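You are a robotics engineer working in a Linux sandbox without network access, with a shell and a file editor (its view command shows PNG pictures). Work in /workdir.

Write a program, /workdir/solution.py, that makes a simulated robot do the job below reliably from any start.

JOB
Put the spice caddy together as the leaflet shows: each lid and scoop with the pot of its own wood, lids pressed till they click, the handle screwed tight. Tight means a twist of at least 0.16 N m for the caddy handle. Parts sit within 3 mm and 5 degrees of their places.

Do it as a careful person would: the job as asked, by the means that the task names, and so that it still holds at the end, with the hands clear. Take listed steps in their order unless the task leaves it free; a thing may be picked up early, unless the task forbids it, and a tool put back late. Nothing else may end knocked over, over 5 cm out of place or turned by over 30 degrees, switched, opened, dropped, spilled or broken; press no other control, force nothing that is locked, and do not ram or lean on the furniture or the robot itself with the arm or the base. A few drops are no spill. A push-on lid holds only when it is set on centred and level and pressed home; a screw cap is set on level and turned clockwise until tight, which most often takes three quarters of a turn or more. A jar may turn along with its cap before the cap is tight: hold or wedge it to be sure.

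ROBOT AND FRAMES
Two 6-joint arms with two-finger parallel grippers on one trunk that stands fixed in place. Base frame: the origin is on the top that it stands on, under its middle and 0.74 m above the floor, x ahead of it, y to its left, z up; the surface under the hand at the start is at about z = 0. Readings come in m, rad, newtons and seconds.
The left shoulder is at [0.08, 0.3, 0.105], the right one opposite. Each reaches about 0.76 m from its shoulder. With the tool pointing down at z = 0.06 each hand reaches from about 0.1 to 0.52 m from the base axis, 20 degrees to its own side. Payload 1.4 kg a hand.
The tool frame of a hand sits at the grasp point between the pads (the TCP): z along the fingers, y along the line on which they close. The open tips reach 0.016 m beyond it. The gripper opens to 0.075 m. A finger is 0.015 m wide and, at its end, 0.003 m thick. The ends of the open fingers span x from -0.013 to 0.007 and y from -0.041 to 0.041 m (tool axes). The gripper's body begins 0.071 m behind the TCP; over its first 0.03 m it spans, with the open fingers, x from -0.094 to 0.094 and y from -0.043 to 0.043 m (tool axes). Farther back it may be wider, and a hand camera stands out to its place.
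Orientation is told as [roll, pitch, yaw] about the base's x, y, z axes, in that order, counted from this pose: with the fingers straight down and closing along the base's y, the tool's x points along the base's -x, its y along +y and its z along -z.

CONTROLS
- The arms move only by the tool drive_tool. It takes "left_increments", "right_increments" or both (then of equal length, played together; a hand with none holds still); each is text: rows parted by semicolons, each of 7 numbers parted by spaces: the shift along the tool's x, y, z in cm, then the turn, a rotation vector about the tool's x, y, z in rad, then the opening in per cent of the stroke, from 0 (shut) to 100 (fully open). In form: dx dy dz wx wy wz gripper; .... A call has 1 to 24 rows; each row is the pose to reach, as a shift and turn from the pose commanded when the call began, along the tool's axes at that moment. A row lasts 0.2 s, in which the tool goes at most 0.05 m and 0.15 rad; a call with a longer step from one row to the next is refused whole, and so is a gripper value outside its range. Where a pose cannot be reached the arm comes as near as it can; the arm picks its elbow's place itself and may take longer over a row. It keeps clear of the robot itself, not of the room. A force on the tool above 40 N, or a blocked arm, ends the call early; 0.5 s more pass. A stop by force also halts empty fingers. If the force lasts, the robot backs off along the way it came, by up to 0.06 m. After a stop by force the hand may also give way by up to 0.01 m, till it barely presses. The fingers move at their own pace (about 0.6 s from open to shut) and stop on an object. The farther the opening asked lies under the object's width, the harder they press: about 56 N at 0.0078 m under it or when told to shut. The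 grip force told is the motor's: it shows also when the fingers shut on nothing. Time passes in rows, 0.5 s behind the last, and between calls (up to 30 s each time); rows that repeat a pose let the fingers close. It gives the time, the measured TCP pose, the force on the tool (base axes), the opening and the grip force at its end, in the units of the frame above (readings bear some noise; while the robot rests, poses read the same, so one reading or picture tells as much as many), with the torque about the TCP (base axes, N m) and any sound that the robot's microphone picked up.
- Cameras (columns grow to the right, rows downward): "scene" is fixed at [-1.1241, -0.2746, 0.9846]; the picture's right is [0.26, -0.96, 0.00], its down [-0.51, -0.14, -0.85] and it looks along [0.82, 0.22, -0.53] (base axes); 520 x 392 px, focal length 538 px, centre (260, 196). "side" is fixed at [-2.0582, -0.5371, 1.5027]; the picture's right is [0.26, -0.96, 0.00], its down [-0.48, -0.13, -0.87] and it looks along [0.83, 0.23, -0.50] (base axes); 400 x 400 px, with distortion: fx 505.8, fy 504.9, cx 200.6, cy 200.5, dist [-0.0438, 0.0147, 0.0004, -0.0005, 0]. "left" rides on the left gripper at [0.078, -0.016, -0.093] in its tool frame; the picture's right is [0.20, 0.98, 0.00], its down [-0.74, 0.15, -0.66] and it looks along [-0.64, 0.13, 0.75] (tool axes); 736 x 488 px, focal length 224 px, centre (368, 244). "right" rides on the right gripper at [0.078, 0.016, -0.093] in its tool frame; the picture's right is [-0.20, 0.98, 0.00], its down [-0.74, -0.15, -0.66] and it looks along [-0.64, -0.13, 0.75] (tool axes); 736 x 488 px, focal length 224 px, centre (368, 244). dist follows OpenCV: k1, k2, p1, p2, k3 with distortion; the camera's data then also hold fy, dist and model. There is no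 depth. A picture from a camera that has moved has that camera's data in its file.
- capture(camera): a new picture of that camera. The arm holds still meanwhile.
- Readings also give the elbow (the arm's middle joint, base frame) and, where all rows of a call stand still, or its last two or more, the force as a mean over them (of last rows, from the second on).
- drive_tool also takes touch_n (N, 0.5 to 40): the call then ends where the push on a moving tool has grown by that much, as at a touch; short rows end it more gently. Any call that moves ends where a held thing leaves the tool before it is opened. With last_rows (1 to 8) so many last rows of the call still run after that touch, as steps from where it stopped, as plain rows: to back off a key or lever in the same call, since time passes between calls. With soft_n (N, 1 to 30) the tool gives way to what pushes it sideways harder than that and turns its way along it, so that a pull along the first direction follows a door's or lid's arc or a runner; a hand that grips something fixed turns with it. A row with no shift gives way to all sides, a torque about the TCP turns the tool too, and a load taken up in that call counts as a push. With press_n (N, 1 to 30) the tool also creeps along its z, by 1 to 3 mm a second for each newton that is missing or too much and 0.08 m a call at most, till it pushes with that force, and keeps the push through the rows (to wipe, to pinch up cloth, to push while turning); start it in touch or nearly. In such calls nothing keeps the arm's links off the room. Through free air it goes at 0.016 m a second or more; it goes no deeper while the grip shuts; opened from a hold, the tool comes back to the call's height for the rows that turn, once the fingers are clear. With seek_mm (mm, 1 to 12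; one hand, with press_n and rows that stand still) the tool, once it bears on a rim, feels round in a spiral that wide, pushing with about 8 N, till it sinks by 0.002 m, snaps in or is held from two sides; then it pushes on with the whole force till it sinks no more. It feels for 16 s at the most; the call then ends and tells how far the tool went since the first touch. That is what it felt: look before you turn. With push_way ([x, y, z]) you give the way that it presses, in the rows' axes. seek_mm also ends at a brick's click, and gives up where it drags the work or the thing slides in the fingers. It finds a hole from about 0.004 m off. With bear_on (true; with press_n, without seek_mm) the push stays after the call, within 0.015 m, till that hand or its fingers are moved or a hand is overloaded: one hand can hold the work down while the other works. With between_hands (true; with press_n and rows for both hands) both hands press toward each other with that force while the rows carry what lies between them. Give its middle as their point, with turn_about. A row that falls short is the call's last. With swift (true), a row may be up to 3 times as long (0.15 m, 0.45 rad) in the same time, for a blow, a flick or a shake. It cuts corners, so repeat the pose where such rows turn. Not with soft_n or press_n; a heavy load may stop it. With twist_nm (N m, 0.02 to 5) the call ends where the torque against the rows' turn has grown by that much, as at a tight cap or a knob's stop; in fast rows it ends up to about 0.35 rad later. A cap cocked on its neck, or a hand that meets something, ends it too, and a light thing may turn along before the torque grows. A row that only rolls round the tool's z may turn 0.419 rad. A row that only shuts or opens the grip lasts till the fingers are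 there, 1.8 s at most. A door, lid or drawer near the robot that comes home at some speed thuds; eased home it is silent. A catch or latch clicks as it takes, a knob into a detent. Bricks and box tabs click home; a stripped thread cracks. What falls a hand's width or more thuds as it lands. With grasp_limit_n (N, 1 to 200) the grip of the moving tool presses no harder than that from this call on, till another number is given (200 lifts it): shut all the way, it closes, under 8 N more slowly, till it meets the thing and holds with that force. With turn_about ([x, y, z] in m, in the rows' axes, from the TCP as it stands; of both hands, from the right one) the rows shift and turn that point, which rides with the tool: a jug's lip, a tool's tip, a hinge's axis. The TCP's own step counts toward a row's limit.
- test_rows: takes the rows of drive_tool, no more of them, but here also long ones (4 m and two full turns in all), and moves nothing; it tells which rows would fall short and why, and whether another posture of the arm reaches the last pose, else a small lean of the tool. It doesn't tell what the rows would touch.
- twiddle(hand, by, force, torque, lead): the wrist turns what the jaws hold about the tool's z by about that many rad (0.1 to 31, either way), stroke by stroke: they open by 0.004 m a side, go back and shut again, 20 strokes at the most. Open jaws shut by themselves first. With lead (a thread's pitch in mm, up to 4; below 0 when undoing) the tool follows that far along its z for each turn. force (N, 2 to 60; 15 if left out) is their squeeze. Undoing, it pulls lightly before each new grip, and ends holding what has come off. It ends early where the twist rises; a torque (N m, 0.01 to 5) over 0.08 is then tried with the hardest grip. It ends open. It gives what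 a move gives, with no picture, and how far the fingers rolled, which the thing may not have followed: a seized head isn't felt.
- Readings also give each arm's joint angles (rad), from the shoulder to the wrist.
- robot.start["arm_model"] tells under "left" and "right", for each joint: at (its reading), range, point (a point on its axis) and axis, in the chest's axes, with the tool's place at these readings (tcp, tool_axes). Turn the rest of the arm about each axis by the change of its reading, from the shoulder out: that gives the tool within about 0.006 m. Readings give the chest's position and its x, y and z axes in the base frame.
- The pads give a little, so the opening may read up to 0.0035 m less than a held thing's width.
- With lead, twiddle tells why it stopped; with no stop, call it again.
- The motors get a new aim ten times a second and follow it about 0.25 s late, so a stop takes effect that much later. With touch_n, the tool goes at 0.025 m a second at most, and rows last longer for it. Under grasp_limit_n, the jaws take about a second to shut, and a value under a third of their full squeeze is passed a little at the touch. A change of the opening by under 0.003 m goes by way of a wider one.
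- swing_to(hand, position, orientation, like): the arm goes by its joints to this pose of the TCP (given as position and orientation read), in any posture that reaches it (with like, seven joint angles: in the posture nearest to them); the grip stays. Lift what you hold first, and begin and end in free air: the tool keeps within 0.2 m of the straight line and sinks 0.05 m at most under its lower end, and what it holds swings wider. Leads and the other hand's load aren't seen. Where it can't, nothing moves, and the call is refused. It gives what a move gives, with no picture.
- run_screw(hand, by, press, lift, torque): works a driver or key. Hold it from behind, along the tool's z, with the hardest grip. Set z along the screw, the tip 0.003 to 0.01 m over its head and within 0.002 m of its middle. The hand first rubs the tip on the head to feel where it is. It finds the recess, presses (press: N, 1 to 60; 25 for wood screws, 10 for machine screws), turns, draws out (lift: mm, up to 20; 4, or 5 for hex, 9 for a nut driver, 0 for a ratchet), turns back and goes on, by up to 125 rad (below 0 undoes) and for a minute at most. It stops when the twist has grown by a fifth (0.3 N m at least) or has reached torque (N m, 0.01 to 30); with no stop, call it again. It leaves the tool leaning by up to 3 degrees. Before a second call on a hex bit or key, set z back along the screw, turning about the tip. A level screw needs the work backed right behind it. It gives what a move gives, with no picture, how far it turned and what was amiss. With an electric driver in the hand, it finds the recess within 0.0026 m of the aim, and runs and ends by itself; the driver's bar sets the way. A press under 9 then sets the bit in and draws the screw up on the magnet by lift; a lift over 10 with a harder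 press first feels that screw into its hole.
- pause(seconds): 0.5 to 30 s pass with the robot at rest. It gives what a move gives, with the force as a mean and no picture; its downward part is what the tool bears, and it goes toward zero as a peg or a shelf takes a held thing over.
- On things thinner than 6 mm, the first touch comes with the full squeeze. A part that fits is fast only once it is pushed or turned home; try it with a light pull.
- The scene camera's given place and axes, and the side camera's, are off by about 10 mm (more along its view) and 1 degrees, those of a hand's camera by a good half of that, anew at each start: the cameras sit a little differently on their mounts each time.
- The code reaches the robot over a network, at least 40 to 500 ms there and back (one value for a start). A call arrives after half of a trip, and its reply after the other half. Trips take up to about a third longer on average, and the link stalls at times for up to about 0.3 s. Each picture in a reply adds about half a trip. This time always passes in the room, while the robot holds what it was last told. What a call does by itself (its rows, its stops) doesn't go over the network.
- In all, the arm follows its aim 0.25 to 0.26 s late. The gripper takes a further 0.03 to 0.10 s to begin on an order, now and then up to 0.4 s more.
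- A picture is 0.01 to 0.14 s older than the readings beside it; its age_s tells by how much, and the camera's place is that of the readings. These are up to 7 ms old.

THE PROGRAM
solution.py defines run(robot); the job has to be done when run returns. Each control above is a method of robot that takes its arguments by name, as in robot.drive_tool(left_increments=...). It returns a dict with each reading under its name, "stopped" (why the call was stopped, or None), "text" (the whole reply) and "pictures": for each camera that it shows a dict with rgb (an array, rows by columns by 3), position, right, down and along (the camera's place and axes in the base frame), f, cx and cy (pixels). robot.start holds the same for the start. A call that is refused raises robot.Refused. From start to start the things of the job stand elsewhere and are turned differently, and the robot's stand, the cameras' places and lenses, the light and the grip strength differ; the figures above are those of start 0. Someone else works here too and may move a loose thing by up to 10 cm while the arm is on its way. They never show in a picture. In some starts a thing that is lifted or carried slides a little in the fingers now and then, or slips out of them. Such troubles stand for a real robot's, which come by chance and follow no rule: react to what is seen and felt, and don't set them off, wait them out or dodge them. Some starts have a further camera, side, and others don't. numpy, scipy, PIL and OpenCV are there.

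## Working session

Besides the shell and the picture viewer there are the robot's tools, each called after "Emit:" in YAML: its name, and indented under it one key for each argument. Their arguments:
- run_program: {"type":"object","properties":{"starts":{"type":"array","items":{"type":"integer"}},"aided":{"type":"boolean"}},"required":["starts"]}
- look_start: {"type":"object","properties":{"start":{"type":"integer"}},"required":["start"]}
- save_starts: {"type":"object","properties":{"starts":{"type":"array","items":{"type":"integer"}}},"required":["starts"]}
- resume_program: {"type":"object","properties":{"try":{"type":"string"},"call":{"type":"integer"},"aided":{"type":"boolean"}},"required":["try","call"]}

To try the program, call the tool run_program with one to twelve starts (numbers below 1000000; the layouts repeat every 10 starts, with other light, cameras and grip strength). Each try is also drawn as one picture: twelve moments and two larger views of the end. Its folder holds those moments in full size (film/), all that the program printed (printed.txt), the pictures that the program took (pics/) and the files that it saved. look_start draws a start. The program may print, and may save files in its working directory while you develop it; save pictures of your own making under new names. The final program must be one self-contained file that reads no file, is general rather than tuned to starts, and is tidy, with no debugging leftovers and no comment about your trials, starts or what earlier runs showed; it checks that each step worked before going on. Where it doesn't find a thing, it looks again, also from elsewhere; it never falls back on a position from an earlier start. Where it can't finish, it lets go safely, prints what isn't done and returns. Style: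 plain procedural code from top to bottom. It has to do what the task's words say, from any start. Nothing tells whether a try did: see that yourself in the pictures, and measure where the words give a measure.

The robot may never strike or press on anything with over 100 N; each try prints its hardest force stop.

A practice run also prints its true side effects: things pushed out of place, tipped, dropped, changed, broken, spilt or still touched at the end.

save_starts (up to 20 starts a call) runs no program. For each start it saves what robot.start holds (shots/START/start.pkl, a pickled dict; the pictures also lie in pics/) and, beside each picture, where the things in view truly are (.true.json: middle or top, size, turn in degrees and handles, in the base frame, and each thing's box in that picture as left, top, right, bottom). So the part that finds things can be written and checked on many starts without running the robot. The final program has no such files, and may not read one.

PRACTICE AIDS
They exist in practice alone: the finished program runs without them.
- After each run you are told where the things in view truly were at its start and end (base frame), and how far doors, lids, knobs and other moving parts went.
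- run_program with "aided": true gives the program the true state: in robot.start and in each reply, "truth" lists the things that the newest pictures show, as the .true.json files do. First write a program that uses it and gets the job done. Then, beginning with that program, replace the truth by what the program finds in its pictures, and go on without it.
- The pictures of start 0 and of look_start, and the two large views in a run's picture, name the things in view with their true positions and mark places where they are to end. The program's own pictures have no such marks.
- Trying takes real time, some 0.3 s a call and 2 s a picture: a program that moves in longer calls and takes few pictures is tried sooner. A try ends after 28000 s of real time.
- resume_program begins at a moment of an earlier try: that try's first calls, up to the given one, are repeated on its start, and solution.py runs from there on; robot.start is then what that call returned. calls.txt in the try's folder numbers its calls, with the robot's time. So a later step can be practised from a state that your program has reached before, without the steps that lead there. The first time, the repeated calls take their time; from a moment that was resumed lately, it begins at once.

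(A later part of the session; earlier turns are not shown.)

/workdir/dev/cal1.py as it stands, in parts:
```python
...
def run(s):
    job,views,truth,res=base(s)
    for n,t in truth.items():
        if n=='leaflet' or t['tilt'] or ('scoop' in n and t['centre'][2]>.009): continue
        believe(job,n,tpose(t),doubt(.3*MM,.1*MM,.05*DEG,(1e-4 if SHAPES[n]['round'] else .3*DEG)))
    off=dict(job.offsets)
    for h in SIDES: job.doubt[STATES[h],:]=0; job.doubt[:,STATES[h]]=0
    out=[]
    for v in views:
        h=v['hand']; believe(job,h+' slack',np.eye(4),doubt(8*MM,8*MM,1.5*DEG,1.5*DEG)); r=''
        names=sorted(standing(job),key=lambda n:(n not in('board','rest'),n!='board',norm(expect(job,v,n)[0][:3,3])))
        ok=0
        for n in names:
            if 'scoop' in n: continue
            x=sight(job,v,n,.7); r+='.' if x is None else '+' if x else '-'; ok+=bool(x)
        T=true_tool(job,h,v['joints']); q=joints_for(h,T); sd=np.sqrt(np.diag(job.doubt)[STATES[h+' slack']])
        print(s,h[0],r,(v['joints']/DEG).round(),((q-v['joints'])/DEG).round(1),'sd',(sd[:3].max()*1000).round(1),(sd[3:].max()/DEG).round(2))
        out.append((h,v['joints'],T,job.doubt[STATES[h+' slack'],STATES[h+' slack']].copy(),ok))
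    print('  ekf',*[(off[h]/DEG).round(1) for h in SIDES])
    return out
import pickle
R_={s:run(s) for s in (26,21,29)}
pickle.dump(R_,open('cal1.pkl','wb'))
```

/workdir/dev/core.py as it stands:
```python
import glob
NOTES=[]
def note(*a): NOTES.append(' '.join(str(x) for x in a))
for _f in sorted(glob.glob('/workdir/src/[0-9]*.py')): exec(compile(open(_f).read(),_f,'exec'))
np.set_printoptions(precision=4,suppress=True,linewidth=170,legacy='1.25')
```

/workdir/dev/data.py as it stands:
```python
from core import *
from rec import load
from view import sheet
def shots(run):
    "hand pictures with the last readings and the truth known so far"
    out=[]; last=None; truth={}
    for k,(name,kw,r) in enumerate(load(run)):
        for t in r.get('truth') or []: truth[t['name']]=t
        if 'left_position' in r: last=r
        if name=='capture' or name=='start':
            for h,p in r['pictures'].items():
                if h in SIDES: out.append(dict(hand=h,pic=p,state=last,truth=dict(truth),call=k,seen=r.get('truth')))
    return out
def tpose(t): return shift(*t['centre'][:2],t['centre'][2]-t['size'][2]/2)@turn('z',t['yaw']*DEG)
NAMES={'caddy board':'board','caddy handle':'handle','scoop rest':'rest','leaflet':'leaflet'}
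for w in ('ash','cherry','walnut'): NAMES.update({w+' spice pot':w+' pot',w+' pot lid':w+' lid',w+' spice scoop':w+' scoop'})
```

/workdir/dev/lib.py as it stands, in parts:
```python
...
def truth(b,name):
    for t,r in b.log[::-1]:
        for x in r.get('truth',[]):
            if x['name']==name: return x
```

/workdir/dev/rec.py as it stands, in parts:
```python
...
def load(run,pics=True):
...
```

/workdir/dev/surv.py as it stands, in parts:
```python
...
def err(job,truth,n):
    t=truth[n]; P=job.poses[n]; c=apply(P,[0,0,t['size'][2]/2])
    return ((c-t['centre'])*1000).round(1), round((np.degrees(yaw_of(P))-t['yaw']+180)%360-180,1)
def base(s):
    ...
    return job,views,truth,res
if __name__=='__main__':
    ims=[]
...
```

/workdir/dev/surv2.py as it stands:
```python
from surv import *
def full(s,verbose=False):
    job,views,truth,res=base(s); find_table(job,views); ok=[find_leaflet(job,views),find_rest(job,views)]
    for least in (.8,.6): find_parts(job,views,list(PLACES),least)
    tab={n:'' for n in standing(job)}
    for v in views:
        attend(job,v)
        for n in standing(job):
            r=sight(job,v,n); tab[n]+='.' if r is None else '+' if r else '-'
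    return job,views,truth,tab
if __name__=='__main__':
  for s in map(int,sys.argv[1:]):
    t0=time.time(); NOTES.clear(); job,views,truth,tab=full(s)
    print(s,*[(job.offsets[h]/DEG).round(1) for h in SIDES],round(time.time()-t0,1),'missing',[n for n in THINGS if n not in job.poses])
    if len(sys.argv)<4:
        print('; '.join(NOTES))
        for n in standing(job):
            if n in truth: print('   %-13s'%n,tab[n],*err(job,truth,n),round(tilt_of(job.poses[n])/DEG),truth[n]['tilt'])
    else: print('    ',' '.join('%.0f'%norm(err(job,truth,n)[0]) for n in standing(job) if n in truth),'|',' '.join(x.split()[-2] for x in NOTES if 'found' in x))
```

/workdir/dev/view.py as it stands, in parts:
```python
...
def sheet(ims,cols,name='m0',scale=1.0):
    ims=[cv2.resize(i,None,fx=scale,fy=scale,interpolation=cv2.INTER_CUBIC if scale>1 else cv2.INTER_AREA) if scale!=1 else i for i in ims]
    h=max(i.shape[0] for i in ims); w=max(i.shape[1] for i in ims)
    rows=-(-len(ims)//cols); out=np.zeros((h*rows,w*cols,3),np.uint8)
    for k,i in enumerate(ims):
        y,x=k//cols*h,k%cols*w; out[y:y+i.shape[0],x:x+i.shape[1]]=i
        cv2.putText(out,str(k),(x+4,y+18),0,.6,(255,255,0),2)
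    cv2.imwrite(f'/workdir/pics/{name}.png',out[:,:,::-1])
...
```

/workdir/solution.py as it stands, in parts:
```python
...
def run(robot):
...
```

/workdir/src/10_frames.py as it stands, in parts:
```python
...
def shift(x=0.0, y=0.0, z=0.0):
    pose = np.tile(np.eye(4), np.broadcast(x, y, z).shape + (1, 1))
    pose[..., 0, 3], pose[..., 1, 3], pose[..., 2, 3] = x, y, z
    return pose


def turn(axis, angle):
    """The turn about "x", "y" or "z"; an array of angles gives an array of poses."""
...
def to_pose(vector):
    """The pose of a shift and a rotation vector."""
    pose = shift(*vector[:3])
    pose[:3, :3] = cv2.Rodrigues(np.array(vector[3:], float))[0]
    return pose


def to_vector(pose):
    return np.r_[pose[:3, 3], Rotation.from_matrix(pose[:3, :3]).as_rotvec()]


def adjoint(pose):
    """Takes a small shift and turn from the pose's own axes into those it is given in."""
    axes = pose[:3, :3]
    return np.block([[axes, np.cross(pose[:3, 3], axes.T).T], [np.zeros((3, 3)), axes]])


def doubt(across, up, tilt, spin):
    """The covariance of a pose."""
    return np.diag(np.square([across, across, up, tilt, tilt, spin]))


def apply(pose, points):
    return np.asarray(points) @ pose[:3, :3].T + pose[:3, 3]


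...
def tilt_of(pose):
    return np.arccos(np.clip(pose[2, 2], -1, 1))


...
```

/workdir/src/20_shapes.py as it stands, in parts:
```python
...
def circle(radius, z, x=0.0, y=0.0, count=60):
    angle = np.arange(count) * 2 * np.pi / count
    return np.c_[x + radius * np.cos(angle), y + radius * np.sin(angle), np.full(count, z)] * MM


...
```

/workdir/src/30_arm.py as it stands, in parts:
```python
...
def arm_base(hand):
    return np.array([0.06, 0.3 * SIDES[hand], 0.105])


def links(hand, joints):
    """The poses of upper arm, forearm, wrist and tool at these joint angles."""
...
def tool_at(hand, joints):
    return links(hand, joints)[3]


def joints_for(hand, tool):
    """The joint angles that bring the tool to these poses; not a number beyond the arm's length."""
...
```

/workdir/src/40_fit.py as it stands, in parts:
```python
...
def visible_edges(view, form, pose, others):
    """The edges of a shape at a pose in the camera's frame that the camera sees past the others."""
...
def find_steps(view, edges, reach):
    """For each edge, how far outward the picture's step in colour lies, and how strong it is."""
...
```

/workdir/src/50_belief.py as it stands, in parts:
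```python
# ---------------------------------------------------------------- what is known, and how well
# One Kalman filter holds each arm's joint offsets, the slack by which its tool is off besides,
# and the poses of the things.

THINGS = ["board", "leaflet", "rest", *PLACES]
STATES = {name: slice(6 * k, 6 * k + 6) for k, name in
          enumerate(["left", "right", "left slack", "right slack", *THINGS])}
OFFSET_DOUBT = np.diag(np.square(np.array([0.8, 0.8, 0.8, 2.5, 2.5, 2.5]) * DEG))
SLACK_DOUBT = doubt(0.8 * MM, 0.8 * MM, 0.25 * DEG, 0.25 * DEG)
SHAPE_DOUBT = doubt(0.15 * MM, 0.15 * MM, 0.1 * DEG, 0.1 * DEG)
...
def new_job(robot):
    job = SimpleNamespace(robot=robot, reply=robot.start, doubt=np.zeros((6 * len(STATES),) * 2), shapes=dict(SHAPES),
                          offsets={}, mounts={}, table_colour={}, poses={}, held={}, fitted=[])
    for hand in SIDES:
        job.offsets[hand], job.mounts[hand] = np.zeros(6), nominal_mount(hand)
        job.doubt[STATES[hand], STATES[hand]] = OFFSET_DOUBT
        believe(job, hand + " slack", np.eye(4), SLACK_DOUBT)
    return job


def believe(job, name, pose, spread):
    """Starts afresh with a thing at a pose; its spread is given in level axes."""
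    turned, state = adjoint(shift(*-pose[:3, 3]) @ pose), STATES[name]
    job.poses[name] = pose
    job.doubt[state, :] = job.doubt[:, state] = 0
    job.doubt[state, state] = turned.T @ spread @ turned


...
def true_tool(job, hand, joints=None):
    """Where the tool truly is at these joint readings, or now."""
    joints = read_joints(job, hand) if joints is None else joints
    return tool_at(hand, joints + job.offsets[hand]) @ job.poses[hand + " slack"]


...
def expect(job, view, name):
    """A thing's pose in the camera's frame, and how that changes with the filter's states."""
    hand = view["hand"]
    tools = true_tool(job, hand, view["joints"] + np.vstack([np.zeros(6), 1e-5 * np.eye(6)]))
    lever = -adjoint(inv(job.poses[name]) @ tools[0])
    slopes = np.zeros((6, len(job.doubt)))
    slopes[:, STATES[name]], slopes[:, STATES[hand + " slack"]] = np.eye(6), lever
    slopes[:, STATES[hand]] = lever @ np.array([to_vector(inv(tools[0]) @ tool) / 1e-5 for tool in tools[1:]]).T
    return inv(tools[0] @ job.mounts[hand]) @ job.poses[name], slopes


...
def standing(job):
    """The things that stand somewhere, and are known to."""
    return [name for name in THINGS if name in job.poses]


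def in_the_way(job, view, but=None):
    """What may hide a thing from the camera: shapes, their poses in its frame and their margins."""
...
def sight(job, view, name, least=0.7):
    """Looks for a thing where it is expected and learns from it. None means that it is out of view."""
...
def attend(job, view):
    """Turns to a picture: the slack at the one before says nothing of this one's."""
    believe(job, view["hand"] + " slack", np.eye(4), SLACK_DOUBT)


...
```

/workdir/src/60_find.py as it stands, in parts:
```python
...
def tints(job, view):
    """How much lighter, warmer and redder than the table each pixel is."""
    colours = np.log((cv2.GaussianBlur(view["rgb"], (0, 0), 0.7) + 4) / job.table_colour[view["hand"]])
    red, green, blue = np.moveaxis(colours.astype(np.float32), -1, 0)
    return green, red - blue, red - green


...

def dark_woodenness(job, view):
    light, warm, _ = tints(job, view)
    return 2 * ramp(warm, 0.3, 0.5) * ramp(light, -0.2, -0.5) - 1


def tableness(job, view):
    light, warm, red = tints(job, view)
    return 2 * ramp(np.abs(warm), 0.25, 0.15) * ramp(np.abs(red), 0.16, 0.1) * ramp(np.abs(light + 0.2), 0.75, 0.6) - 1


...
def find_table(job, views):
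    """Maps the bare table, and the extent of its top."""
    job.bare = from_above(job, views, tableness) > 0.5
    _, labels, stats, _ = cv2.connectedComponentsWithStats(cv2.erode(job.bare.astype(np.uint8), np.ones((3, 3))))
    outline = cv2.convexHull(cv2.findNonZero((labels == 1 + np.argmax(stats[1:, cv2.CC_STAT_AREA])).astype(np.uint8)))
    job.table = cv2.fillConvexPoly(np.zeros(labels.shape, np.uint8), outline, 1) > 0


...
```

```bash
cd /workdir/dev; export OMP_NUM_THREADS=1 OPENBLAS_NUM_THREADS=1; sed -i 's/for s in (26,21,29)/for s in range(20,30)/; s/^        print(s,h\[0\]/        if 0: print(s,h[0]/; s/^    print(.  ekf/    if 0: print("ekf"); (" /' cal1.py; python - <<'E'
import re
t=open('/workdir/dev/cal1.py').read().split('\n')
t=[l for l in t if 'ekf' not in l]
open('/workdir/dev/cal1.py','w').write('\n'.join(t))
E
python cal1.py; cat > cal2.py <<'E'
from core import *
import pickle
R=pickle.load(open('cal1.pkl','rb'))
def model(h,q,p,prev):
    dq=p['off']+p['scale']*(q-[0,0,1.5,1.4,1.57,0])+p['back']*np.sign(np.where(abs(q-prev)>.03,q-prev,0))+p['s1']*np.sin(q)+p['c1']*np.cos(q)+p['s2']*np.sin(2*q)+p['c2']*np.cos(2*q)
    B=shift(*arm_base(h))
    return B@to_pose(np.r_[p['bt'],p['br']])@inv(B)@tool_at(h,q+dq)@to_pose(np.r_[p['mt'],p['mr']])
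SZ=dict(off=6,scale=6,back=6,bt=3,br=3,mt=3,mr=3,s1=6,c1=6,s2=6,c2=6)
D=[]
for s,out in R.items():
  for h in SIDES:
    O=[o for o in out if o[0]==h]; J={k:[] for k in SZ}; r=[]; C=[]
    for i,(_,q,T,cov,ok) in enumerate(O):
        prev=O[max(i-1,0)][1]
        if ok<3: continue
        z={k:np.zeros(n) for k,n in SZ.items()}; T0=model(h,q,z,prev); r.append(to_vector(inv(T0)@T)); C.append(cov*1.5)
        for k,n in SZ.items(): J[k].append(np.array([to_vector(inv(T0)@model(h,q,{**z,k:np.eye(n)[j]*1e-5},prev))/1e-5 for j in range(n)]).T)
    D.append((s,h,{k:np.vstack(v) for k,v in J.items()},np.concatenate(r),C))
from scipy.linalg import block_diag
from scipy.optimize import minimize
def nll(sd,detail=False):
    tot=0
    for s,h,J,r,C in D:
        S=block_diag(*[c+doubt(sd['st'],sd['st'],sd['sr'],sd['sr']) for c in C])
        P={k:np.diag(np.square(np.r_[[sd['o1']]*3,[sd['o2']]*3] if k=='off' else np.full(SZ[k],sd.get(k if k[0] not in 'c' else 's'+k[1],0)))) for k in SZ}
        for k in SZ: S=S+J[k]@P[k]@J[k].T
        a=np.linalg.solve(S,r); tot+=.5*r@a+.5*np.linalg.slogdet(S)[1]
        if detail: print(s,h[0],*['%s%s'%(k,((P[k]@J[k].T@a)*(1000 if k in('bt','mt') else 100 if k=='scale' else 1/DEG)).round(1)) for k in detail])
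    return tot
def opt(keys):
    x0=dict(st=.001,sr=.004,o1=.01,o2=.04,scale=.01,back=.003,bt=.004,br=.005,mt=.001,mr=.005,s1=.01,s2=.005); ks=['st','sr','o1','o2']+keys
    o=minimize(lambda x:nll(dict(zip(ks,np.exp(x)))),np.log([x0[k] for k in ks]),method='L-BFGS-B',options=dict(maxiter=25))
    sd=dict(zip(ks,np.exp(o.x))); print(round(o.fun,1),{k:round(v*(1000 if k in('st','bt','mt') else 100 if k=='scale' else 1/DEG),2) for k,v in sd.items()}); return sd
for keys in ([],['bt'],['br'],['scale'],['back'],['s1'],['s2'],['mt','mr'],['bt','br'],['bt','br','scale','back','mt','mr','s1','s2']): sd=opt(keys)
nll(sd,['off','bt','br'])
E
time python cal2.py
```

```text
-2457.4 {'st': 3.29, 'sr': 0.41, 'o1': 0.6, 'o2': 1.74}
-2608.8 {'st': 0.98, 'sr': 0.41, 'o1': 0.25, 'o2': 1.91, 'bt': 4.69}
-2570.1 {'st': 3.27, 'sr': 0.13, 'o1': 0.65, 'o2': 1.79, 'br': 0.62}
-2457.7 {'st': 3.19, 'sr': 0.42, 'o1': 0.6, 'o2': 1.75, 'scale': 0.29}
-2457.4 {'st': 3.29, 'sr': 0.41, 'o1': 0.6, 'o2': 1.74, 'back': 0.0}
-2457.4 {'st': 3.29, 'sr': 0.41, 'o1': 0.6, 'o2': 1.74, 's1': 0.0}
-2457.4 {'st': 3.29, 'sr': 0.41, 'o1': 0.6, 'o2': 1.74, 's2': 0.0}
-2477.1 {'st': 3.13, 'sr': 0.4, 'o1': 0.27, 'o2': 1.14, 'mt': 0.09, 'mr': 1.23}
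-2785.2 {'st': 0.53, 'sr': 0.13, 'o1': 0.38, 'o2': 2.02, 'bt': 5.12, 'br': 0.59}
-2806.1 {'st': 0.36, 'sr': 0.05, 'o1': 0.58, 'o2': 2.01, 'bt': 5.15, 'br': 0.66, 'scale': 0.04, 'back': 0.11, 'mt': 0.08, 'mr': 0.2, 's1': 0.05, 's2': 0.03}
20 l off[-0.   0.7 -0.3  2.  -0.7  1.1] bt[ 7.2  1.2 -1.5] br[ 0.1 -0.9  0.1]
20 r off[ 0.   0.2 -0.  -0.9 -0.3  0.5] bt[-5.   0.1 -1.3] br[-0.  -0.8  0. ]
21 l off[-0.   0.4 -0.6  1.9 -1.1 -1.8] bt[ 5.4  1.2 -5.7] br[-0.1 -0.9  0.1]
21 r off[-0.1  0.2 -0.5  0.  -0.2  1.9] bt[-4.5 -1.1  1.2] br[-0.3 -0.7 -0.1]
22 l off[-0.   1.  -0.9 -0.4 -0.3 -0.5] bt[-6.4  0.3 -2.3] br[-0.  -1.1  0.1]
22 r off[ 0.1  0.9 -1.2  5.5  0.5  2.7] bt[17.6 -0.4 -7.9] br[-0.3 -1.2  0.2]
23 l off[-0.2  0.6 -0.4 -1.6 -1.8 -3.9] bt[-8.3 -1.1 -1.1] br[ 0.2 -0.8  0.3]
23 r off[-0.1  0.3 -0.3  3.4 -0.6  2.5] bt[11.8 -3.2 -3.3] br[-0.  -0.7 -0.1]
24 l off[-0.3  0.2 -0.6  0.7 -2.5 -4.1] bt[ 0.5 -0.  -2.2] br[ 0.2 -0.6  0.4]
24 r off[ 0.3  0.8  0.1  1.1  1.2 -1.1] bt[ 4.4  0.1 -0.9] br[ 0.1 -1.3  0.4]
25 l off[ 0.1  0.7 -0.  -0.8  1.1 -1.3] bt[-3.6 -1.7 -0.6] br[-0.1 -1.2 -0.2]
25 r off[-0.2  0.9 -0.6  1.5 -1.  -4.5] bt[ 4.3  0.7 -3.4] br[-0.  -1.3 -0.2]
26 l off[ 0.1  0.7 -0.7  0.9  0.5 -1.1] bt[ 0.9 -1.3 -3.6] br[-0.1 -1.  -0.2]
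26 r off[-0.1  0.6 -0.4  4.9 -0.8 -4.8] bt[19.   3.5 -5.8] br[-0.3 -0.9 -0.2]
27 l off[-0.1  0.2 -0.7  0.1 -1.  -1.1] bt[-2.6  0.9 -3.5] br[ 0.1 -0.5  0.1]
27 r off[ 0.3  0.2 -0.  -1.2  1.9 -2.2] bt[-5.3  2.7 -0.5] br[ 0.4 -0.9  0.3]
28 l off[ 0.   0.5 -0.2 -0.6  0.  -0.7] bt[-3.8  0.  -2.7] br[-0.2 -1.1 -0.1]
28 r off[ 0.1  0.2  0.   0.2  0.6 -0.8] bt[ 1.   0.3 -0.8] br[-0.1 -1.1  0.2]
29 l off[-0.1  0.7 -0.3  1.6 -1.3 -1.2] bt[ 5.3  1.3 -3.7] br[-0.1 -1.2  0.2]
29 r off[-0.3  0.4  0.2  2.4 -1.4 -3.4] bt[ 9.9  1.8 -3.5] br[-0.2 -1.2 -0.4]
real	0m13.232s
user	0m11.329s
sys	0m0.280s
```

```bash
cd /workdir/dev; export OMP_NUM_THREADS=1 OPENBLAS_NUM_THREADS=1; cat > cal3.py <<'E'
from core import *
import pickle
from scipy.linalg import block_diag
from scipy.optimize import minimize
R=pickle.load(open('cal1.pkl','rb'))
def model(h,q,p,prev):
    up,fo,wr,tl=links(h,q); rad=lambda P:norm(P[:2,3]-arm_base(h)[:2])
    a1=q[1]; a2=q[1]+q[2]-FOREARM_BEND; a3=q[1]+q[2]+q[3]-np.pi
    g=p['sag']; sag=np.array([0,g[0]*np.sin(a1)+g[1]*np.sin(a2),g[2]*np.sin(a2),g[3]*np.sin(a3),0,0])
    dq=p['off']+sag+p['back']*np.sign(np.where(abs(q-prev)>.03,q-prev,0))
    B=shift(*arm_base(h))
    T=B@to_pose(np.r_[p['bt'],p['br']])@inv(B)@tool_at(h,q+dq)@to_pose(np.r_[p['mt'],p['mr']])
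    T[:3,:3]=to_pose(np.r_[0,0,0,p['wr']])[:3,:3]@T[:3,:3]; return T
SZ=dict(off=6,back=6,bt=3,br=3,mt=3,mr=3,wr=3,sag=4)
D=[]
for s,out in R.items():
  for h in SIDES:
    O=[o for o in out if o[0]==h]; J={k:[] for k in SZ}; r=[]; C=[]
    for i,(_,q,T,cov,ok) in enumerate(O):
        prev=O[max(i-1,0)][1]
        if ok<3: continue
        z={k:np.zeros(n) for k,n in SZ.items()}; T0=model(h,q,z,prev); r.append(to_vector(inv(T0)@T)); C.append(cov)
        for k,n in SZ.items(): J[k].append(np.array([to_vector(inv(T0)@model(h,q,{**z,k:np.eye(n)[j]*1e-5},prev))/1e-5 for j in range(n)]).T)
    D.append((s,h,np.hstack([np.vstack(J[k]) for k in SZ]),np.concatenate(r),C))
names=[f'{k}{j}' for k,n in SZ.items() for j in range(n)]; U=np.array([MM if n[:2] in('bt','mt') else DEG for n in names])
def em(use,means,full=False,st=.3,sr=.05):
    act=np.array([n[:-1] in use or n in use for n in names]); ma=np.array([n[:-1] in means or n in means for n in names])
    P=np.diag(np.where(act,np.where(U==MM,5,1.)**2,0)); mu=np.zeros(len(U))
    for it in range(150):
        A=np.diag(np.where(ma,1e-2,1e12)); b=0; Si=[]; nl=0
        for s,h,J,r,C in D:
            J=J*U; S=block_diag(*[c+doubt(st*MM,st*MM,sr*DEG,sr*DEG) for c in C])+J@P@J.T; Si.append(inv(S)); A=A+J.T@Si[-1]@J; b=b+J.T@Si[-1]@r; nl+=.5*np.linalg.slogdet(S)[1]
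        mu=np.linalg.solve(A,b); Pn=0; X=[]
        for (s,h,J,r,C),W in zip(D,Si):
            J=J*U; e=r-J@mu; x=P@J.T@W@e; Pn=Pn+np.outer(x,x)+P-P@J.T@W@J@P; nl+=.5*e@W@e; X.append(x+mu)
        P=Pn/len(D)
        if not full: P=np.diag(np.diag(P))
    print(round(nl,1),'mean',{n:round(m,2) for n,m,a in zip(names,mu,ma) if a and abs(m)>.04},'\n      sd',{n:round(m,2) for n,m,a in zip(names,np.sqrt(np.diag(P)),act) if a})
    return P,np.array(X),act
em(['off','bt'],['off','bt'])
em(['off','bt'],['off','bt','br'])
em(['off','bt'],['off','bt','wr'])
em(['off','bt','br','wr','mr'],['off','bt','br','wr','sag','back','mr','mt'])
P,X,act=em(['off','bt'],['off','bt','br','sag','back'],True)
sd=np.sqrt(np.diag(P))[act]; print((P[np.ix_(act,act)]/sd/sd[:,None]).round(1))
E
time python cal3.py
```

```text
-1213.0 mean {'off1': -0.24, 'off2': -0.51, 'off3': 1.32, 'off4': -0.24, 'off5': -1.24, 'bt0': 3.74, 'bt1': 0.43, 'bt2': -2.09} 
      sd {'off0': 0.48, 'off1': 0.3, 'off2': 0.35, 'off3': 1.87, 'off4': 1.13, 'off5': 2.24, 'bt0': 8.08, 'bt1': 1.79, 'bt2': 2.26}
-2680.2 mean {'off0': -0.12, 'off1': 0.5, 'off2': -0.63, 'off3': 1.28, 'off4': -0.37, 'off5': -1.27, 'bt0': 2.63, 'bt1': 0.54, 'bt2': -3.72, 'br1': -0.96, 'br2': 0.07} 
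      sd {'off0': 0.35, 'off1': 0.22, 'off2': 0.25, 'off3': 1.87, 'off4': 1.05, 'off5': 2.17, 'bt0': 7.84, 'bt1': 1.62, 'bt2': 1.77}
-2346.2 mean {'off0': -0.05, 'off1': 0.31, 'off2': -0.91, 'off3': 1.59, 'off4': -0.4, 'off5': -1.22, 'bt0': 2.07, 'bt1': 0.47, 'bt2': -2.93, 'wr1': -0.75, 'wr2': 0.13} 
      sd {'off0': 0.36, 'off1': 0.19, 'off2': 0.26, 'off3': 1.86, 'off4': 1.07, 'off5': 2.2, 'bt0': 8.07, 'bt1': 1.59, 'bt2': 1.67}
-3020.4 mean {'off0': -0.08, 'off1': 3.07, 'off2': -2.71, 'off3': 0.59, 'off4': -0.37, 'off5': -1.18, 'back0': -0.12, 'back1': 0.3, 'back3': 0.21, 'back4': 0.4, 'bt0': 2.5, 'bt1': 0.13, 'bt2': -5.56, 'br0': -0.06, 'br1': -1.02, 'br2': -0.08, 'mt0': -0.6, 'mt1': 0.56, 'mt2': -5.71, 'mr0': 0.17, 'mr1': -0.51, 'mr2': 0.24, 'wr0': 0.07, 'wr1': 0.06, 'wr2': 0.13, 'sag0': 0.2, 'sag1': -2.37, 'sag2': 2.98, 'sag3': -0.76} 
      sd {'off0': 0.27, 'off1': 0.21, 'off2': 0.16, 'off3': 1.89, 'off4': 1.03, 'off5': 2.14, 'bt0': 7.88, 'bt1': 1.61, 'bt2': 1.7, 'br0': 0.15, 'br1': 0.18, 'br2': 0.27, 'mr0': 0.05, 'mr1': 0.14, 'mr2': 0.12, 'wr0': 0.08, 'wr1': 0.12, 'wr2': 0.17}
-2985.5 mean {'off0': -0.05, 'off1': 2.03, 'off2': -2.14, 'off3': 1.02, 'off4': -0.36, 'off5': -1.2, 'back0': -0.12, 'back1': 0.39, 'back3': 0.18, 'back4': 0.53, 'bt0': 2.44, 'bt1': 0.25, 'bt2': -3.37, 'br1': -0.98, 'sag0': 0.28, 'sag1': -1.5, 'sag2': 1.67, 'sag3': -0.58} 
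      sd {'off0': 0.37, 'off1': 0.24, 'off2': 0.36, 'off3': 2.02, 'off4': 1.07, 'off5': 2.18, 'bt0': 7.93, 'bt1': 1.67, 'bt2': 2.07}
[[ 1.   0.2 -0.3  0.1  1.   0.4  0.  -0.1  0.1]
 [ 0.2  1.  -0.8  0.5  0.1  0.5  0.3 -0.2 -0.4]
 [-0.3 -0.8  1.  -0.5 -0.1 -0.5 -0.4  0.1  0.6]
 [ 0.1  0.5 -0.5  1.  -0.   0.2  1.   0.3 -0.9]
 [ 1.   0.1 -0.1 -0.   1.   0.4 -0.  -0.1  0.2]
 [ 0.4  0.5 -0.5  0.2  0.4  1.   0.1 -0.5 -0.1]
 [ 0.   0.3 -0.4  1.  -0.   0.1  1.   0.4 -0.9]
 [-0.1 -0.2  0.1  0.3 -0.1 -0.5  0.4  1.  -0.3]
 [ 0.1 -0.4  0.6 -0.9  0.2 -0.1 -0.9 -0.3  1. ]]
real	0m6.246s
user	0m5.930s
sys	0m0.073s
```

```bash
cd /workdir; export OMP_NUM_THREADS=1 OPENBLAS_NUM_THREADS=1; python - <<'E'
p='src/50_belief.py'; t=open(p).read()
t=t.replace('''# One Kalman filter holds each arm's joint offsets, the slack by which its tool is off besides,
# and the poses of the things.''','''# One Kalman filter holds each arm's joint offsets, the pose of its base, the slack by which its
# tool is off besides, and the poses of the things.''')
t=t.replace('''enumerate(["left", "right", "left slack", "right slack", *THINGS])}
OFFSET_DOUBT = np.diag(np.square(np.array([0.8, 0.8, 0.8, 2.5, 2.5, 2.5]) * DEG))
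SLACK_DOUBT = doubt(0.8 * MM, 0.8 * MM, 0.25 * DEG, 0.25 * DEG)''','''enumerate([hand + part for hand in SIDES for part in ("", " base", " slack")] + THINGS)}
OFFSET_DOUBT = np.diag(np.square(np.array([0.6, 0.6, 0.6, 2.5, 1.8, 2.5]) * DEG))
BASE_DOUBT = np.diag(np.square([9 * MM, 3 * MM, 4 * MM, 0.3 * DEG, 0.3 * DEG, 0.3 * DEG]))
BASE_ERROR = shift(z=-3 * MM) @ turn("y", -1 * DEG)
SLACK_DOUBT = doubt(0.8 * MM, 0.8 * MM, 0.25 * DEG, 0.25 * DEG)''')
t=t.replace('''        believe(job, hand + " slack", np.eye(4), SLACK_DOUBT)
    return job''','''        believe(job, hand + " base", shift(*arm_base(hand)) @ BASE_ERROR, BASE_DOUBT)
        believe(job, hand + " slack", np.eye(4), SLACK_DOUBT)
    return job''')
t=t.replace('''    return tool_at(hand, joints + job.offsets[hand]) @ job.poses[hand + " slack"]
''','''    base = job.poses[hand + " base"] @ shift(*-arm_base(hand))
    return base @ tool_at(hand, joints + job.offsets[hand]) @ job.poses[hand + " slack"]


def joints_to_reach(job, hand, tool):
    """The joint readings at which the tool truly is at these poses."""
    base = job.poses[hand + " base"] @ shift(*-arm_base(hand))
    return joints_for(hand, inv(base) @ tool @ inv(job.poses[hand + " slack"])) - job.offsets[hand]
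''')
t=t.replace('''    slopes[:, STATES[hand]] = lever''','''    slopes[:, STATES[hand + " base"]] = -adjoint(inv(job.poses[name]) @ job.poses[hand + " base"])
    slopes[:, STATES[hand]] = lever''')
open(p,'w').write(t)
p='src/60_find.py'; t=open(p).read()
t=t.replace('''    colours = np.log((cv2.GaussianBlur(view["rgb"], (0, 0), 0.7) + 4) / job.table_colour[view["hand"]])
    red, green, blue = np.moveaxis(colours.astype(np.float32), -1, 0)
    return green, red - blue, red - green
''','''    if "tints" not in view:
        colours = np.log((cv2.GaussianBlur(view["rgb"], (0, 0), 0.7) + 4) / job.table_colour[view["hand"]])
        red, green, blue = np.moveaxis(colours.astype(np.float32), -1, 0)
        view["tints"] = green, red - blue, red - green
    return view["tints"]
''')
i=t.index('def dark_woodenness'); j=t.index('def tableness'); t=t[:i]+t[j:]
open(p,'w').write(t)
E
cd dev; cat > prof.py <<'E'
from surv2 import *
import cProfile,pstats
cProfile.run('job,views,truth,tab=full(26)','p.out'); pstats.Stats('p.out').sort_stats('cumtime').print_stats(22)
for n in standing(job):
    if n in truth: print('   %-13s'%n,tab[n],*err(job,truth,n),round(tilt_of(job.poses[n])/DEG),truth[n]['tilt'])
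E
python prof.py | cut -c1-120 | grep -v '^$'
```

```text
Mon Dec 21 18:08:00 2026    p.out
         10195716 function calls (10128125 primitive calls) in 59.876 seconds
   Ordered by: cumulative time
   List reduced from 438 to 22 due to restriction <22>
   ncalls  tottime  percall  cumtime  percall filename:lineno(function)
        1    0.000    0.000   59.876   59.876 {built-in method builtins.exec}
        1    0.000    0.000   59.876   59.876 <string>:1(<module>)
        1    0.002    0.002   59.876   59.876 /workdir/dev/surv2.py:2(full)
        2    0.011    0.006   23.670   11.835 /workdir/src/60_find.py:240(find_parts)
      601    1.217    0.002   23.232    0.039 /workdir/src/40_fit.py:80(fit)
6222/3410    0.008    0.000   20.698    0.006 {built-in method builtins.max}
      215    0.002    0.000   20.692    0.096 /workdir/src/60_find.py:250(<genexpr>)
      165    0.267    0.002   20.690    0.125 /workdir/src/60_find.py:217(try_part)
     5573    1.850    0.000   12.477    0.002 /workdir/src/40_fit.py:38(visible_edges)
      168    0.004    0.000   11.970    0.071 /workdir/src/50_belief.py:113(sight)
        3    0.037    0.012   11.679    3.893 /workdir/src/60_find.py:70(match_flat)
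       93    0.007    0.000   10.604    0.114 /workdir/src/40_fit.py:112(fit_widely)
        1    0.003    0.003   10.466   10.466 /workdir/dev/surv.py:14(base)
      165    1.265    0.008    9.440    0.057 /workdir/src/60_find.py:188(lay_over)
        1    0.003    0.003    8.581    8.581 /workdir/src/60_find.py:131(find_leaflet)
    39648    4.391    0.000    7.911    0.000 /workdir/src/40_fit.py:20(hidden)
   417946    7.225    0.000    7.225    0.000 {method 'reduce' of 'numpy.ufunc' objects}
        1    0.000    0.000    5.812    5.812 /workdir/src/60_find.py:111(find_board)
        5    0.024    0.005    5.614    1.123 /workdir/src/60_find.py:18(from_above)
        1    0.000    0.000    4.305    4.305 /workdir/src/60_find.py:137(find_rest)
   board         .+..+++..+++ [-9.9  0.  -0.2] -0.3 0 0
   leaflet       ++.++++.++++ [-10.1   0.2   4.2] -0.5 0 0
   rest          ....+++..+++ [-9.3 -1.  -0.2] -179.6 1 0
   handle        ......++.+.. [-10.4   1.1  -0.1] 53.0 0 0
   ash pot       .+.+..++.+.+ [-10.7   0.8   0.2] -151.0 0 0
   cherry pot    .+++..++...+ [-10.3   1.4  -0.2] 101.0 0 0
   walnut pot    .+....++.+.+ [-10.7   0.4   0.2] 106.0 0 0
   ash lid       +...-...+..- [-9.5 -3.3  0. ] 18.0 0 0
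   cherry lid    +...-.+.++++ [-9.3 -1.5 -0.1] 47.0 0 0
   walnut lid    +...+++.++++ [-8.7 -1.3 -0.1] -1.0 0 0
   ash scoop     .....-....++ [-10.9  -0.7  -0. ] 0.3 0 0
   cherry scoop  ....++....++ [-10.3  -1.    0.1] -0.4 0 0
   walnut scoop  .....++..+++ [-10.7  -0.8   0. ] -0.3 0 0
```

```bash
cd /workdir/dev; export OMP_NUM_THREADS=1 OPENBLAS_NUM_THREADS=1; python - <<'E'
t=open('surv.py').read()
t=t.replace("return ((c-t['centre'])*1000).round(1)","b=apply(job.poses['board'],[0,0,.017])-truth['board']['centre']; b[2]=0\n    return ((c-b-t['centre'])*1000).round(1)")
open('surv.py','w').write(t)
t=open('surv2.py').read()
t=t.replace("'|',' '.join(x.split()[-2] for x in NOTES if 'found' in x))","'|',' '.join(x.split()[-2] for x in NOTES if 'found' in x),'|',' '.join('%d/%d'%(v.count('+'),v.count('-')) for v in tab.values()))")
open('surv2.py','w').write(t)
E
(python surv2.py 20 21 22 23 24 > a.txt &  python surv2.py 25 26 27 28 29 > b.txt; wait); cat a.txt b.txt
```

```text
20 [-0.4  0.7 -0.4  2.  -0.7  1. ] [-0.1  0.5 -0.4 -0.8 -0.5  0.4] 57.6 missing ['rest', 'ash scoop', 'walnut scoop']
     0 5 7 5 4 3 2 2 2 1 | 0.9 0.88 0.99 0.96 0.9 0.8 0.62 0.77 | 8/0 10/0 5/0 5/1 6/1 8/0 2/4 7/2 0/1 5/0
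21 [-0.3  0.7 -0.7  2.  -1.3 -2. ] [-0.1  0.5 -0.8  0.2 -0.   2. ] 33.0 missing []
     0 5 1 2 1 1 2 2 1 3 0 2 0 | 0.98 0.82 0.97 0.88 0.9 0.96 1.0 0.89 0.86 0.82 | 8/1 11/0 6/0 6/0 6/0 2/2 5/0 5/4 5/2 5/1 6/0 3/2 4/0
22 [ 0.1  0.9 -0.9 -0.5 -0.4 -0.5] [-0.2  1.2 -0.9  5.1  0.3  2.6] 24.6 missing []
     0 5 2 2 2 2 2 5 2 3 3 2 4 | 1.0 0.83 0.93 0.8 0.94 0.88 0.88 0.98 0.95 0.99 | 7/0 9/1 7/0 5/0 6/0 6/0 7/0 2/2 6/2 8/0 3/1 2/2 5/1
23 [-0.2  0.6 -0.5 -1.5 -1.8 -3.9] [-0.4  0.3 -0.7  3.7 -0.5  2.6] 43.8 missing []
     0 5 3 3 2 2 2 6 3 2 2 2 2 | 0.93 0.87 0.87 0.87 0.98 1.0 0.97 0.65 0.62 0.77 | 11/0 8/1 5/0 6/0 5/2 4/3 5/1 1/1 1/2 3/2 4/2 5/2 4/0
24 [-0.2 -0.1 -0.4  0.6 -2.7 -4.3] [-0.2  1.2 -0.4  1.4  1.1 -1.1] 23.5 missing []
     0 6 5 3 3 5 2 5 3 7 8 2 6 | 0.94 0.93 0.96 0.87 0.82 0.86 0.84 0.88 1.0 0.65 | 10/0 10/1 6/0 5/0 6/0 7/0 5/0 6/2 5/3 1/1 5/1 3/1 7/0
25 [-0.   0.6 -0.1 -0.9  1.1 -1.4] [-0.2  0.8 -0.4  1.5 -1.1 -4.6] 38.1 missing []
     0 4 2 1 2 0 2 1 2 2 2 1 2 | 0.99 0.9 1.0 0.89 1.0 0.95 0.88 0.95 0.84 0.75 | 10/0 8/1 7/0 4/0 6/0 5/0 5/0 4/1 6/1 8/0 5/1 3/3 4/0
26 [ 0.1  0.5 -0.7  0.8  0.5 -1.1] [-0.3  0.5 -0.4  5.  -0.6 -4.9] 35.0 missing []
     0 4 1 1 1 1 1 3 2 2 1 1 1 | 0.86 0.82 0.88 0.92 0.98 0.99 0.99 0.97 0.62 0.76 | 7/0 10/0 6/0 3/0 6/0 6/0 5/0 2/2 6/1 8/0 2/1 4/0 5/0
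27 [ 0.1 -0.  -0.7  0.2 -1.1 -1.1] [ 0.1  0.1 -0.3 -1.1  1.9 -2.4] 34.0 missing []
     0 4 2 2 2 2 2 2 1 0 3 1 2 | 0.94 0.92 0.9 0.92 0.84 0.88 0.93 0.86 0.84 0.64 | 9/0 9/0 6/0 4/0 6/0 6/0 4/0 5/4 3/2 6/1 7/0 3/2 4/0
28 [ 0.2  0.4 -0.3 -0.6 -0.  -0.8] [-0.   0.5 -0.2  0.3  0.6 -1. ] 34.9 missing []
     0 5 2 2 2 2 2 2 2 1 1 2 17 | 0.83 0.98 0.81 0.91 0.97 0.96 0.85 0.78 0.69 0.76 | 10/0 8/1 5/0 7/0 5/2 5/1 7/0 2/1 2/4 3/0 7/0 3/2 0/2
29 [-0.5  0.7 -0.3  1.5 -1.4 -1.3] [-0.5  0.5 -0.2  2.8 -1.4 -3.5] 21.3 missing []
     0 5 2 3 1 3 2 1 2 2 3 2 2 | 1.0 0.85 0.94 0.89 0.94 0.82 1.0 0.83 0.86 0.88 | 7/0 9/0 6/0 7/0 4/0 4/0 7/0 3/3 5/3 7/0 2/3 1/4 4/0
```

```bash
cd /workdir/dev; export OMP_NUM_THREADS=1 OPENBLAS_NUM_THREADS=1; cat > mkjobs.py <<'E'
from surv import *
import pickle
for s in map(int,sys.argv[1:]):
    job,views,truth,res=base(s); find_table(job,views); b=apply(job.poses['board'],[0,0,.017])-truth['board']['centre']; b[2]=0
    for n,t in truth.items():
        if n=='board' or t['tilt']: continue
        believe(job,n,shift(*b)@tpose(t),doubt(4*MM,.3*MM,.2*DEG,(1e-4 if SHAPES[n]['round'] else 1*DEG)))
    for k in range(2):
      for v in views:
        attend(job,v)
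        for n in standing(job): sight(job,v,n,.6)
    obs=[]
    for v in views:
        attend(job,v)
        for n in standing(job): sight(job,v,n,.6)
        for n in standing(job):
            P,J=expect(job,v,n); oth=in_the_way(job,v,n)
            if n in PLACES and visible_edges(v,SHAPES[n],P,oth)['weight'].sum()>15: obs.append((n,{k:v[k].astype(np.uint8) if k=='rgb' else v[k] for k in('rgb','f','centre')},P,J@job.doubt@J.T,oth))
    pickle.dump(obs,open(f'obs{s}.pkl','wb'))
E
(python mkjobs.py 20 21 22 23 24 &  python mkjobs.py 25 26 27 28 29; wait)
cat > ov.py <<'E'
from bundle import *
import pickle,sys
def edgeplot(v,form,pose,oth,size=380):
    e=visible_edges(v,form,pose,oth); off,st=find_steps(v,e,2); u=e['pixels']; c=(u.min(0)+u.max(0))/2; s=size/((u.max(0)-u.min(0)).max()+14)
    M=np.array([[-s,0,size/2+s*c[0]],[0,-s,size/2+s*c[1]]]); im=cv2.warpAffine((255*(v['rgb']/255)**.7).astype(np.uint8),M,(size,size),flags=cv2.INTER_CUBIC)
    tol=.6+.25*MM*v['f']/apply(pose,e['at'])[:,2]
    for q,o,g,t in zip(u@M[:,:2].T+M[:,2],off,st,tol): cv2.circle(im,(int(q[0]*16),int(q[1]*16)),20,(0,0,255) if g<3 else (0,255,0) if abs(o)<t else (255,0,0) if o>0 else (255,0,255),-1,cv2.LINE_AA,4)
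    return im
if __name__=='__main__':
    O=[o for s in range(20,30) for o in pickle.load(open(f'obs{s}.pkl','rb')) if sys.argv[1] in o[0]]; O.sort(key=lambda o:norm(o[2][:3,3])); ims=[]
    for n,v,P,C,oth in O[:12]:
        v=dict(v,rgb=v['rgb'].astype(np.float32)); r=fit(v,SHAPES[n],P,C+SHAPE_DOUBT,oth); print(n,round(norm(P[:3,3]),2),round(r['support'],2),end='; '); ims.append(edgeplot(v,SHAPES[n],r['pose'],oth))
    sheet(ims,4)
E
python ov.py lid
```

```text
ash lid 0.22 0.84; ash lid 0.23 0.77; walnut lid 0.24 0.7; ash lid 0.25 0.73; cherry lid 0.26 0.83; ash lid 0.27 0.77; walnut lid 0.27 0.82; walnut lid 0.28 0.86; walnut lid 0.28 0.91; walnut lid 0.28 0.75; ash lid 0.29 0.88; ash lid 0.29 0.79; 
```

View /workdir/pics/m0.png

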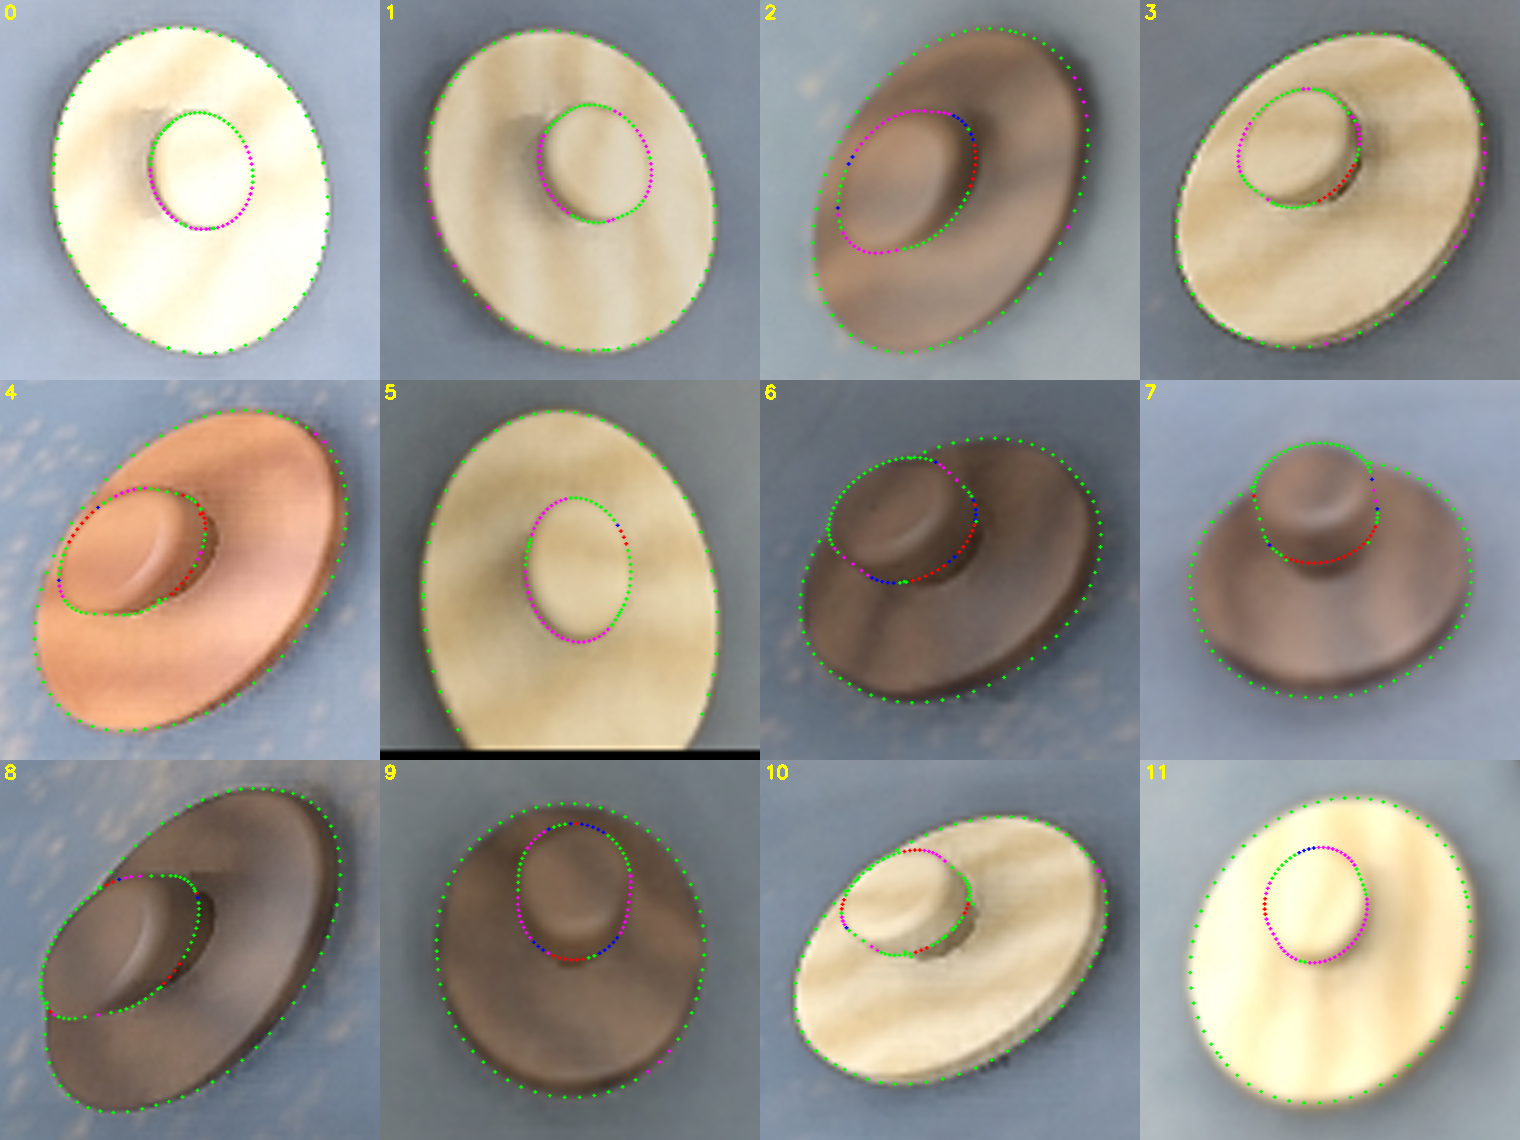

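```bash
cd /workdir/dev; export OMP_NUM_THREADS=1 OPENBLAS_NUM_THREADS=1; python ov.py scoop
```

```text
cherry scoop 0.22 1.0; cherry scoop 0.23 0.83; cherry scoop 0.23 0.87; ash scoop 0.24 0.93; walnut scoop 0.25 0.95; ash scoop 0.25 0.94; ash scoop 0.26 0.96; walnut scoop 0.27 0.91; walnut scoop 0.28 0.95; ash scoop 0.28 0.91; cherry scoop 0.28 0.9; walnut scoop 0.29 0.92; 
```

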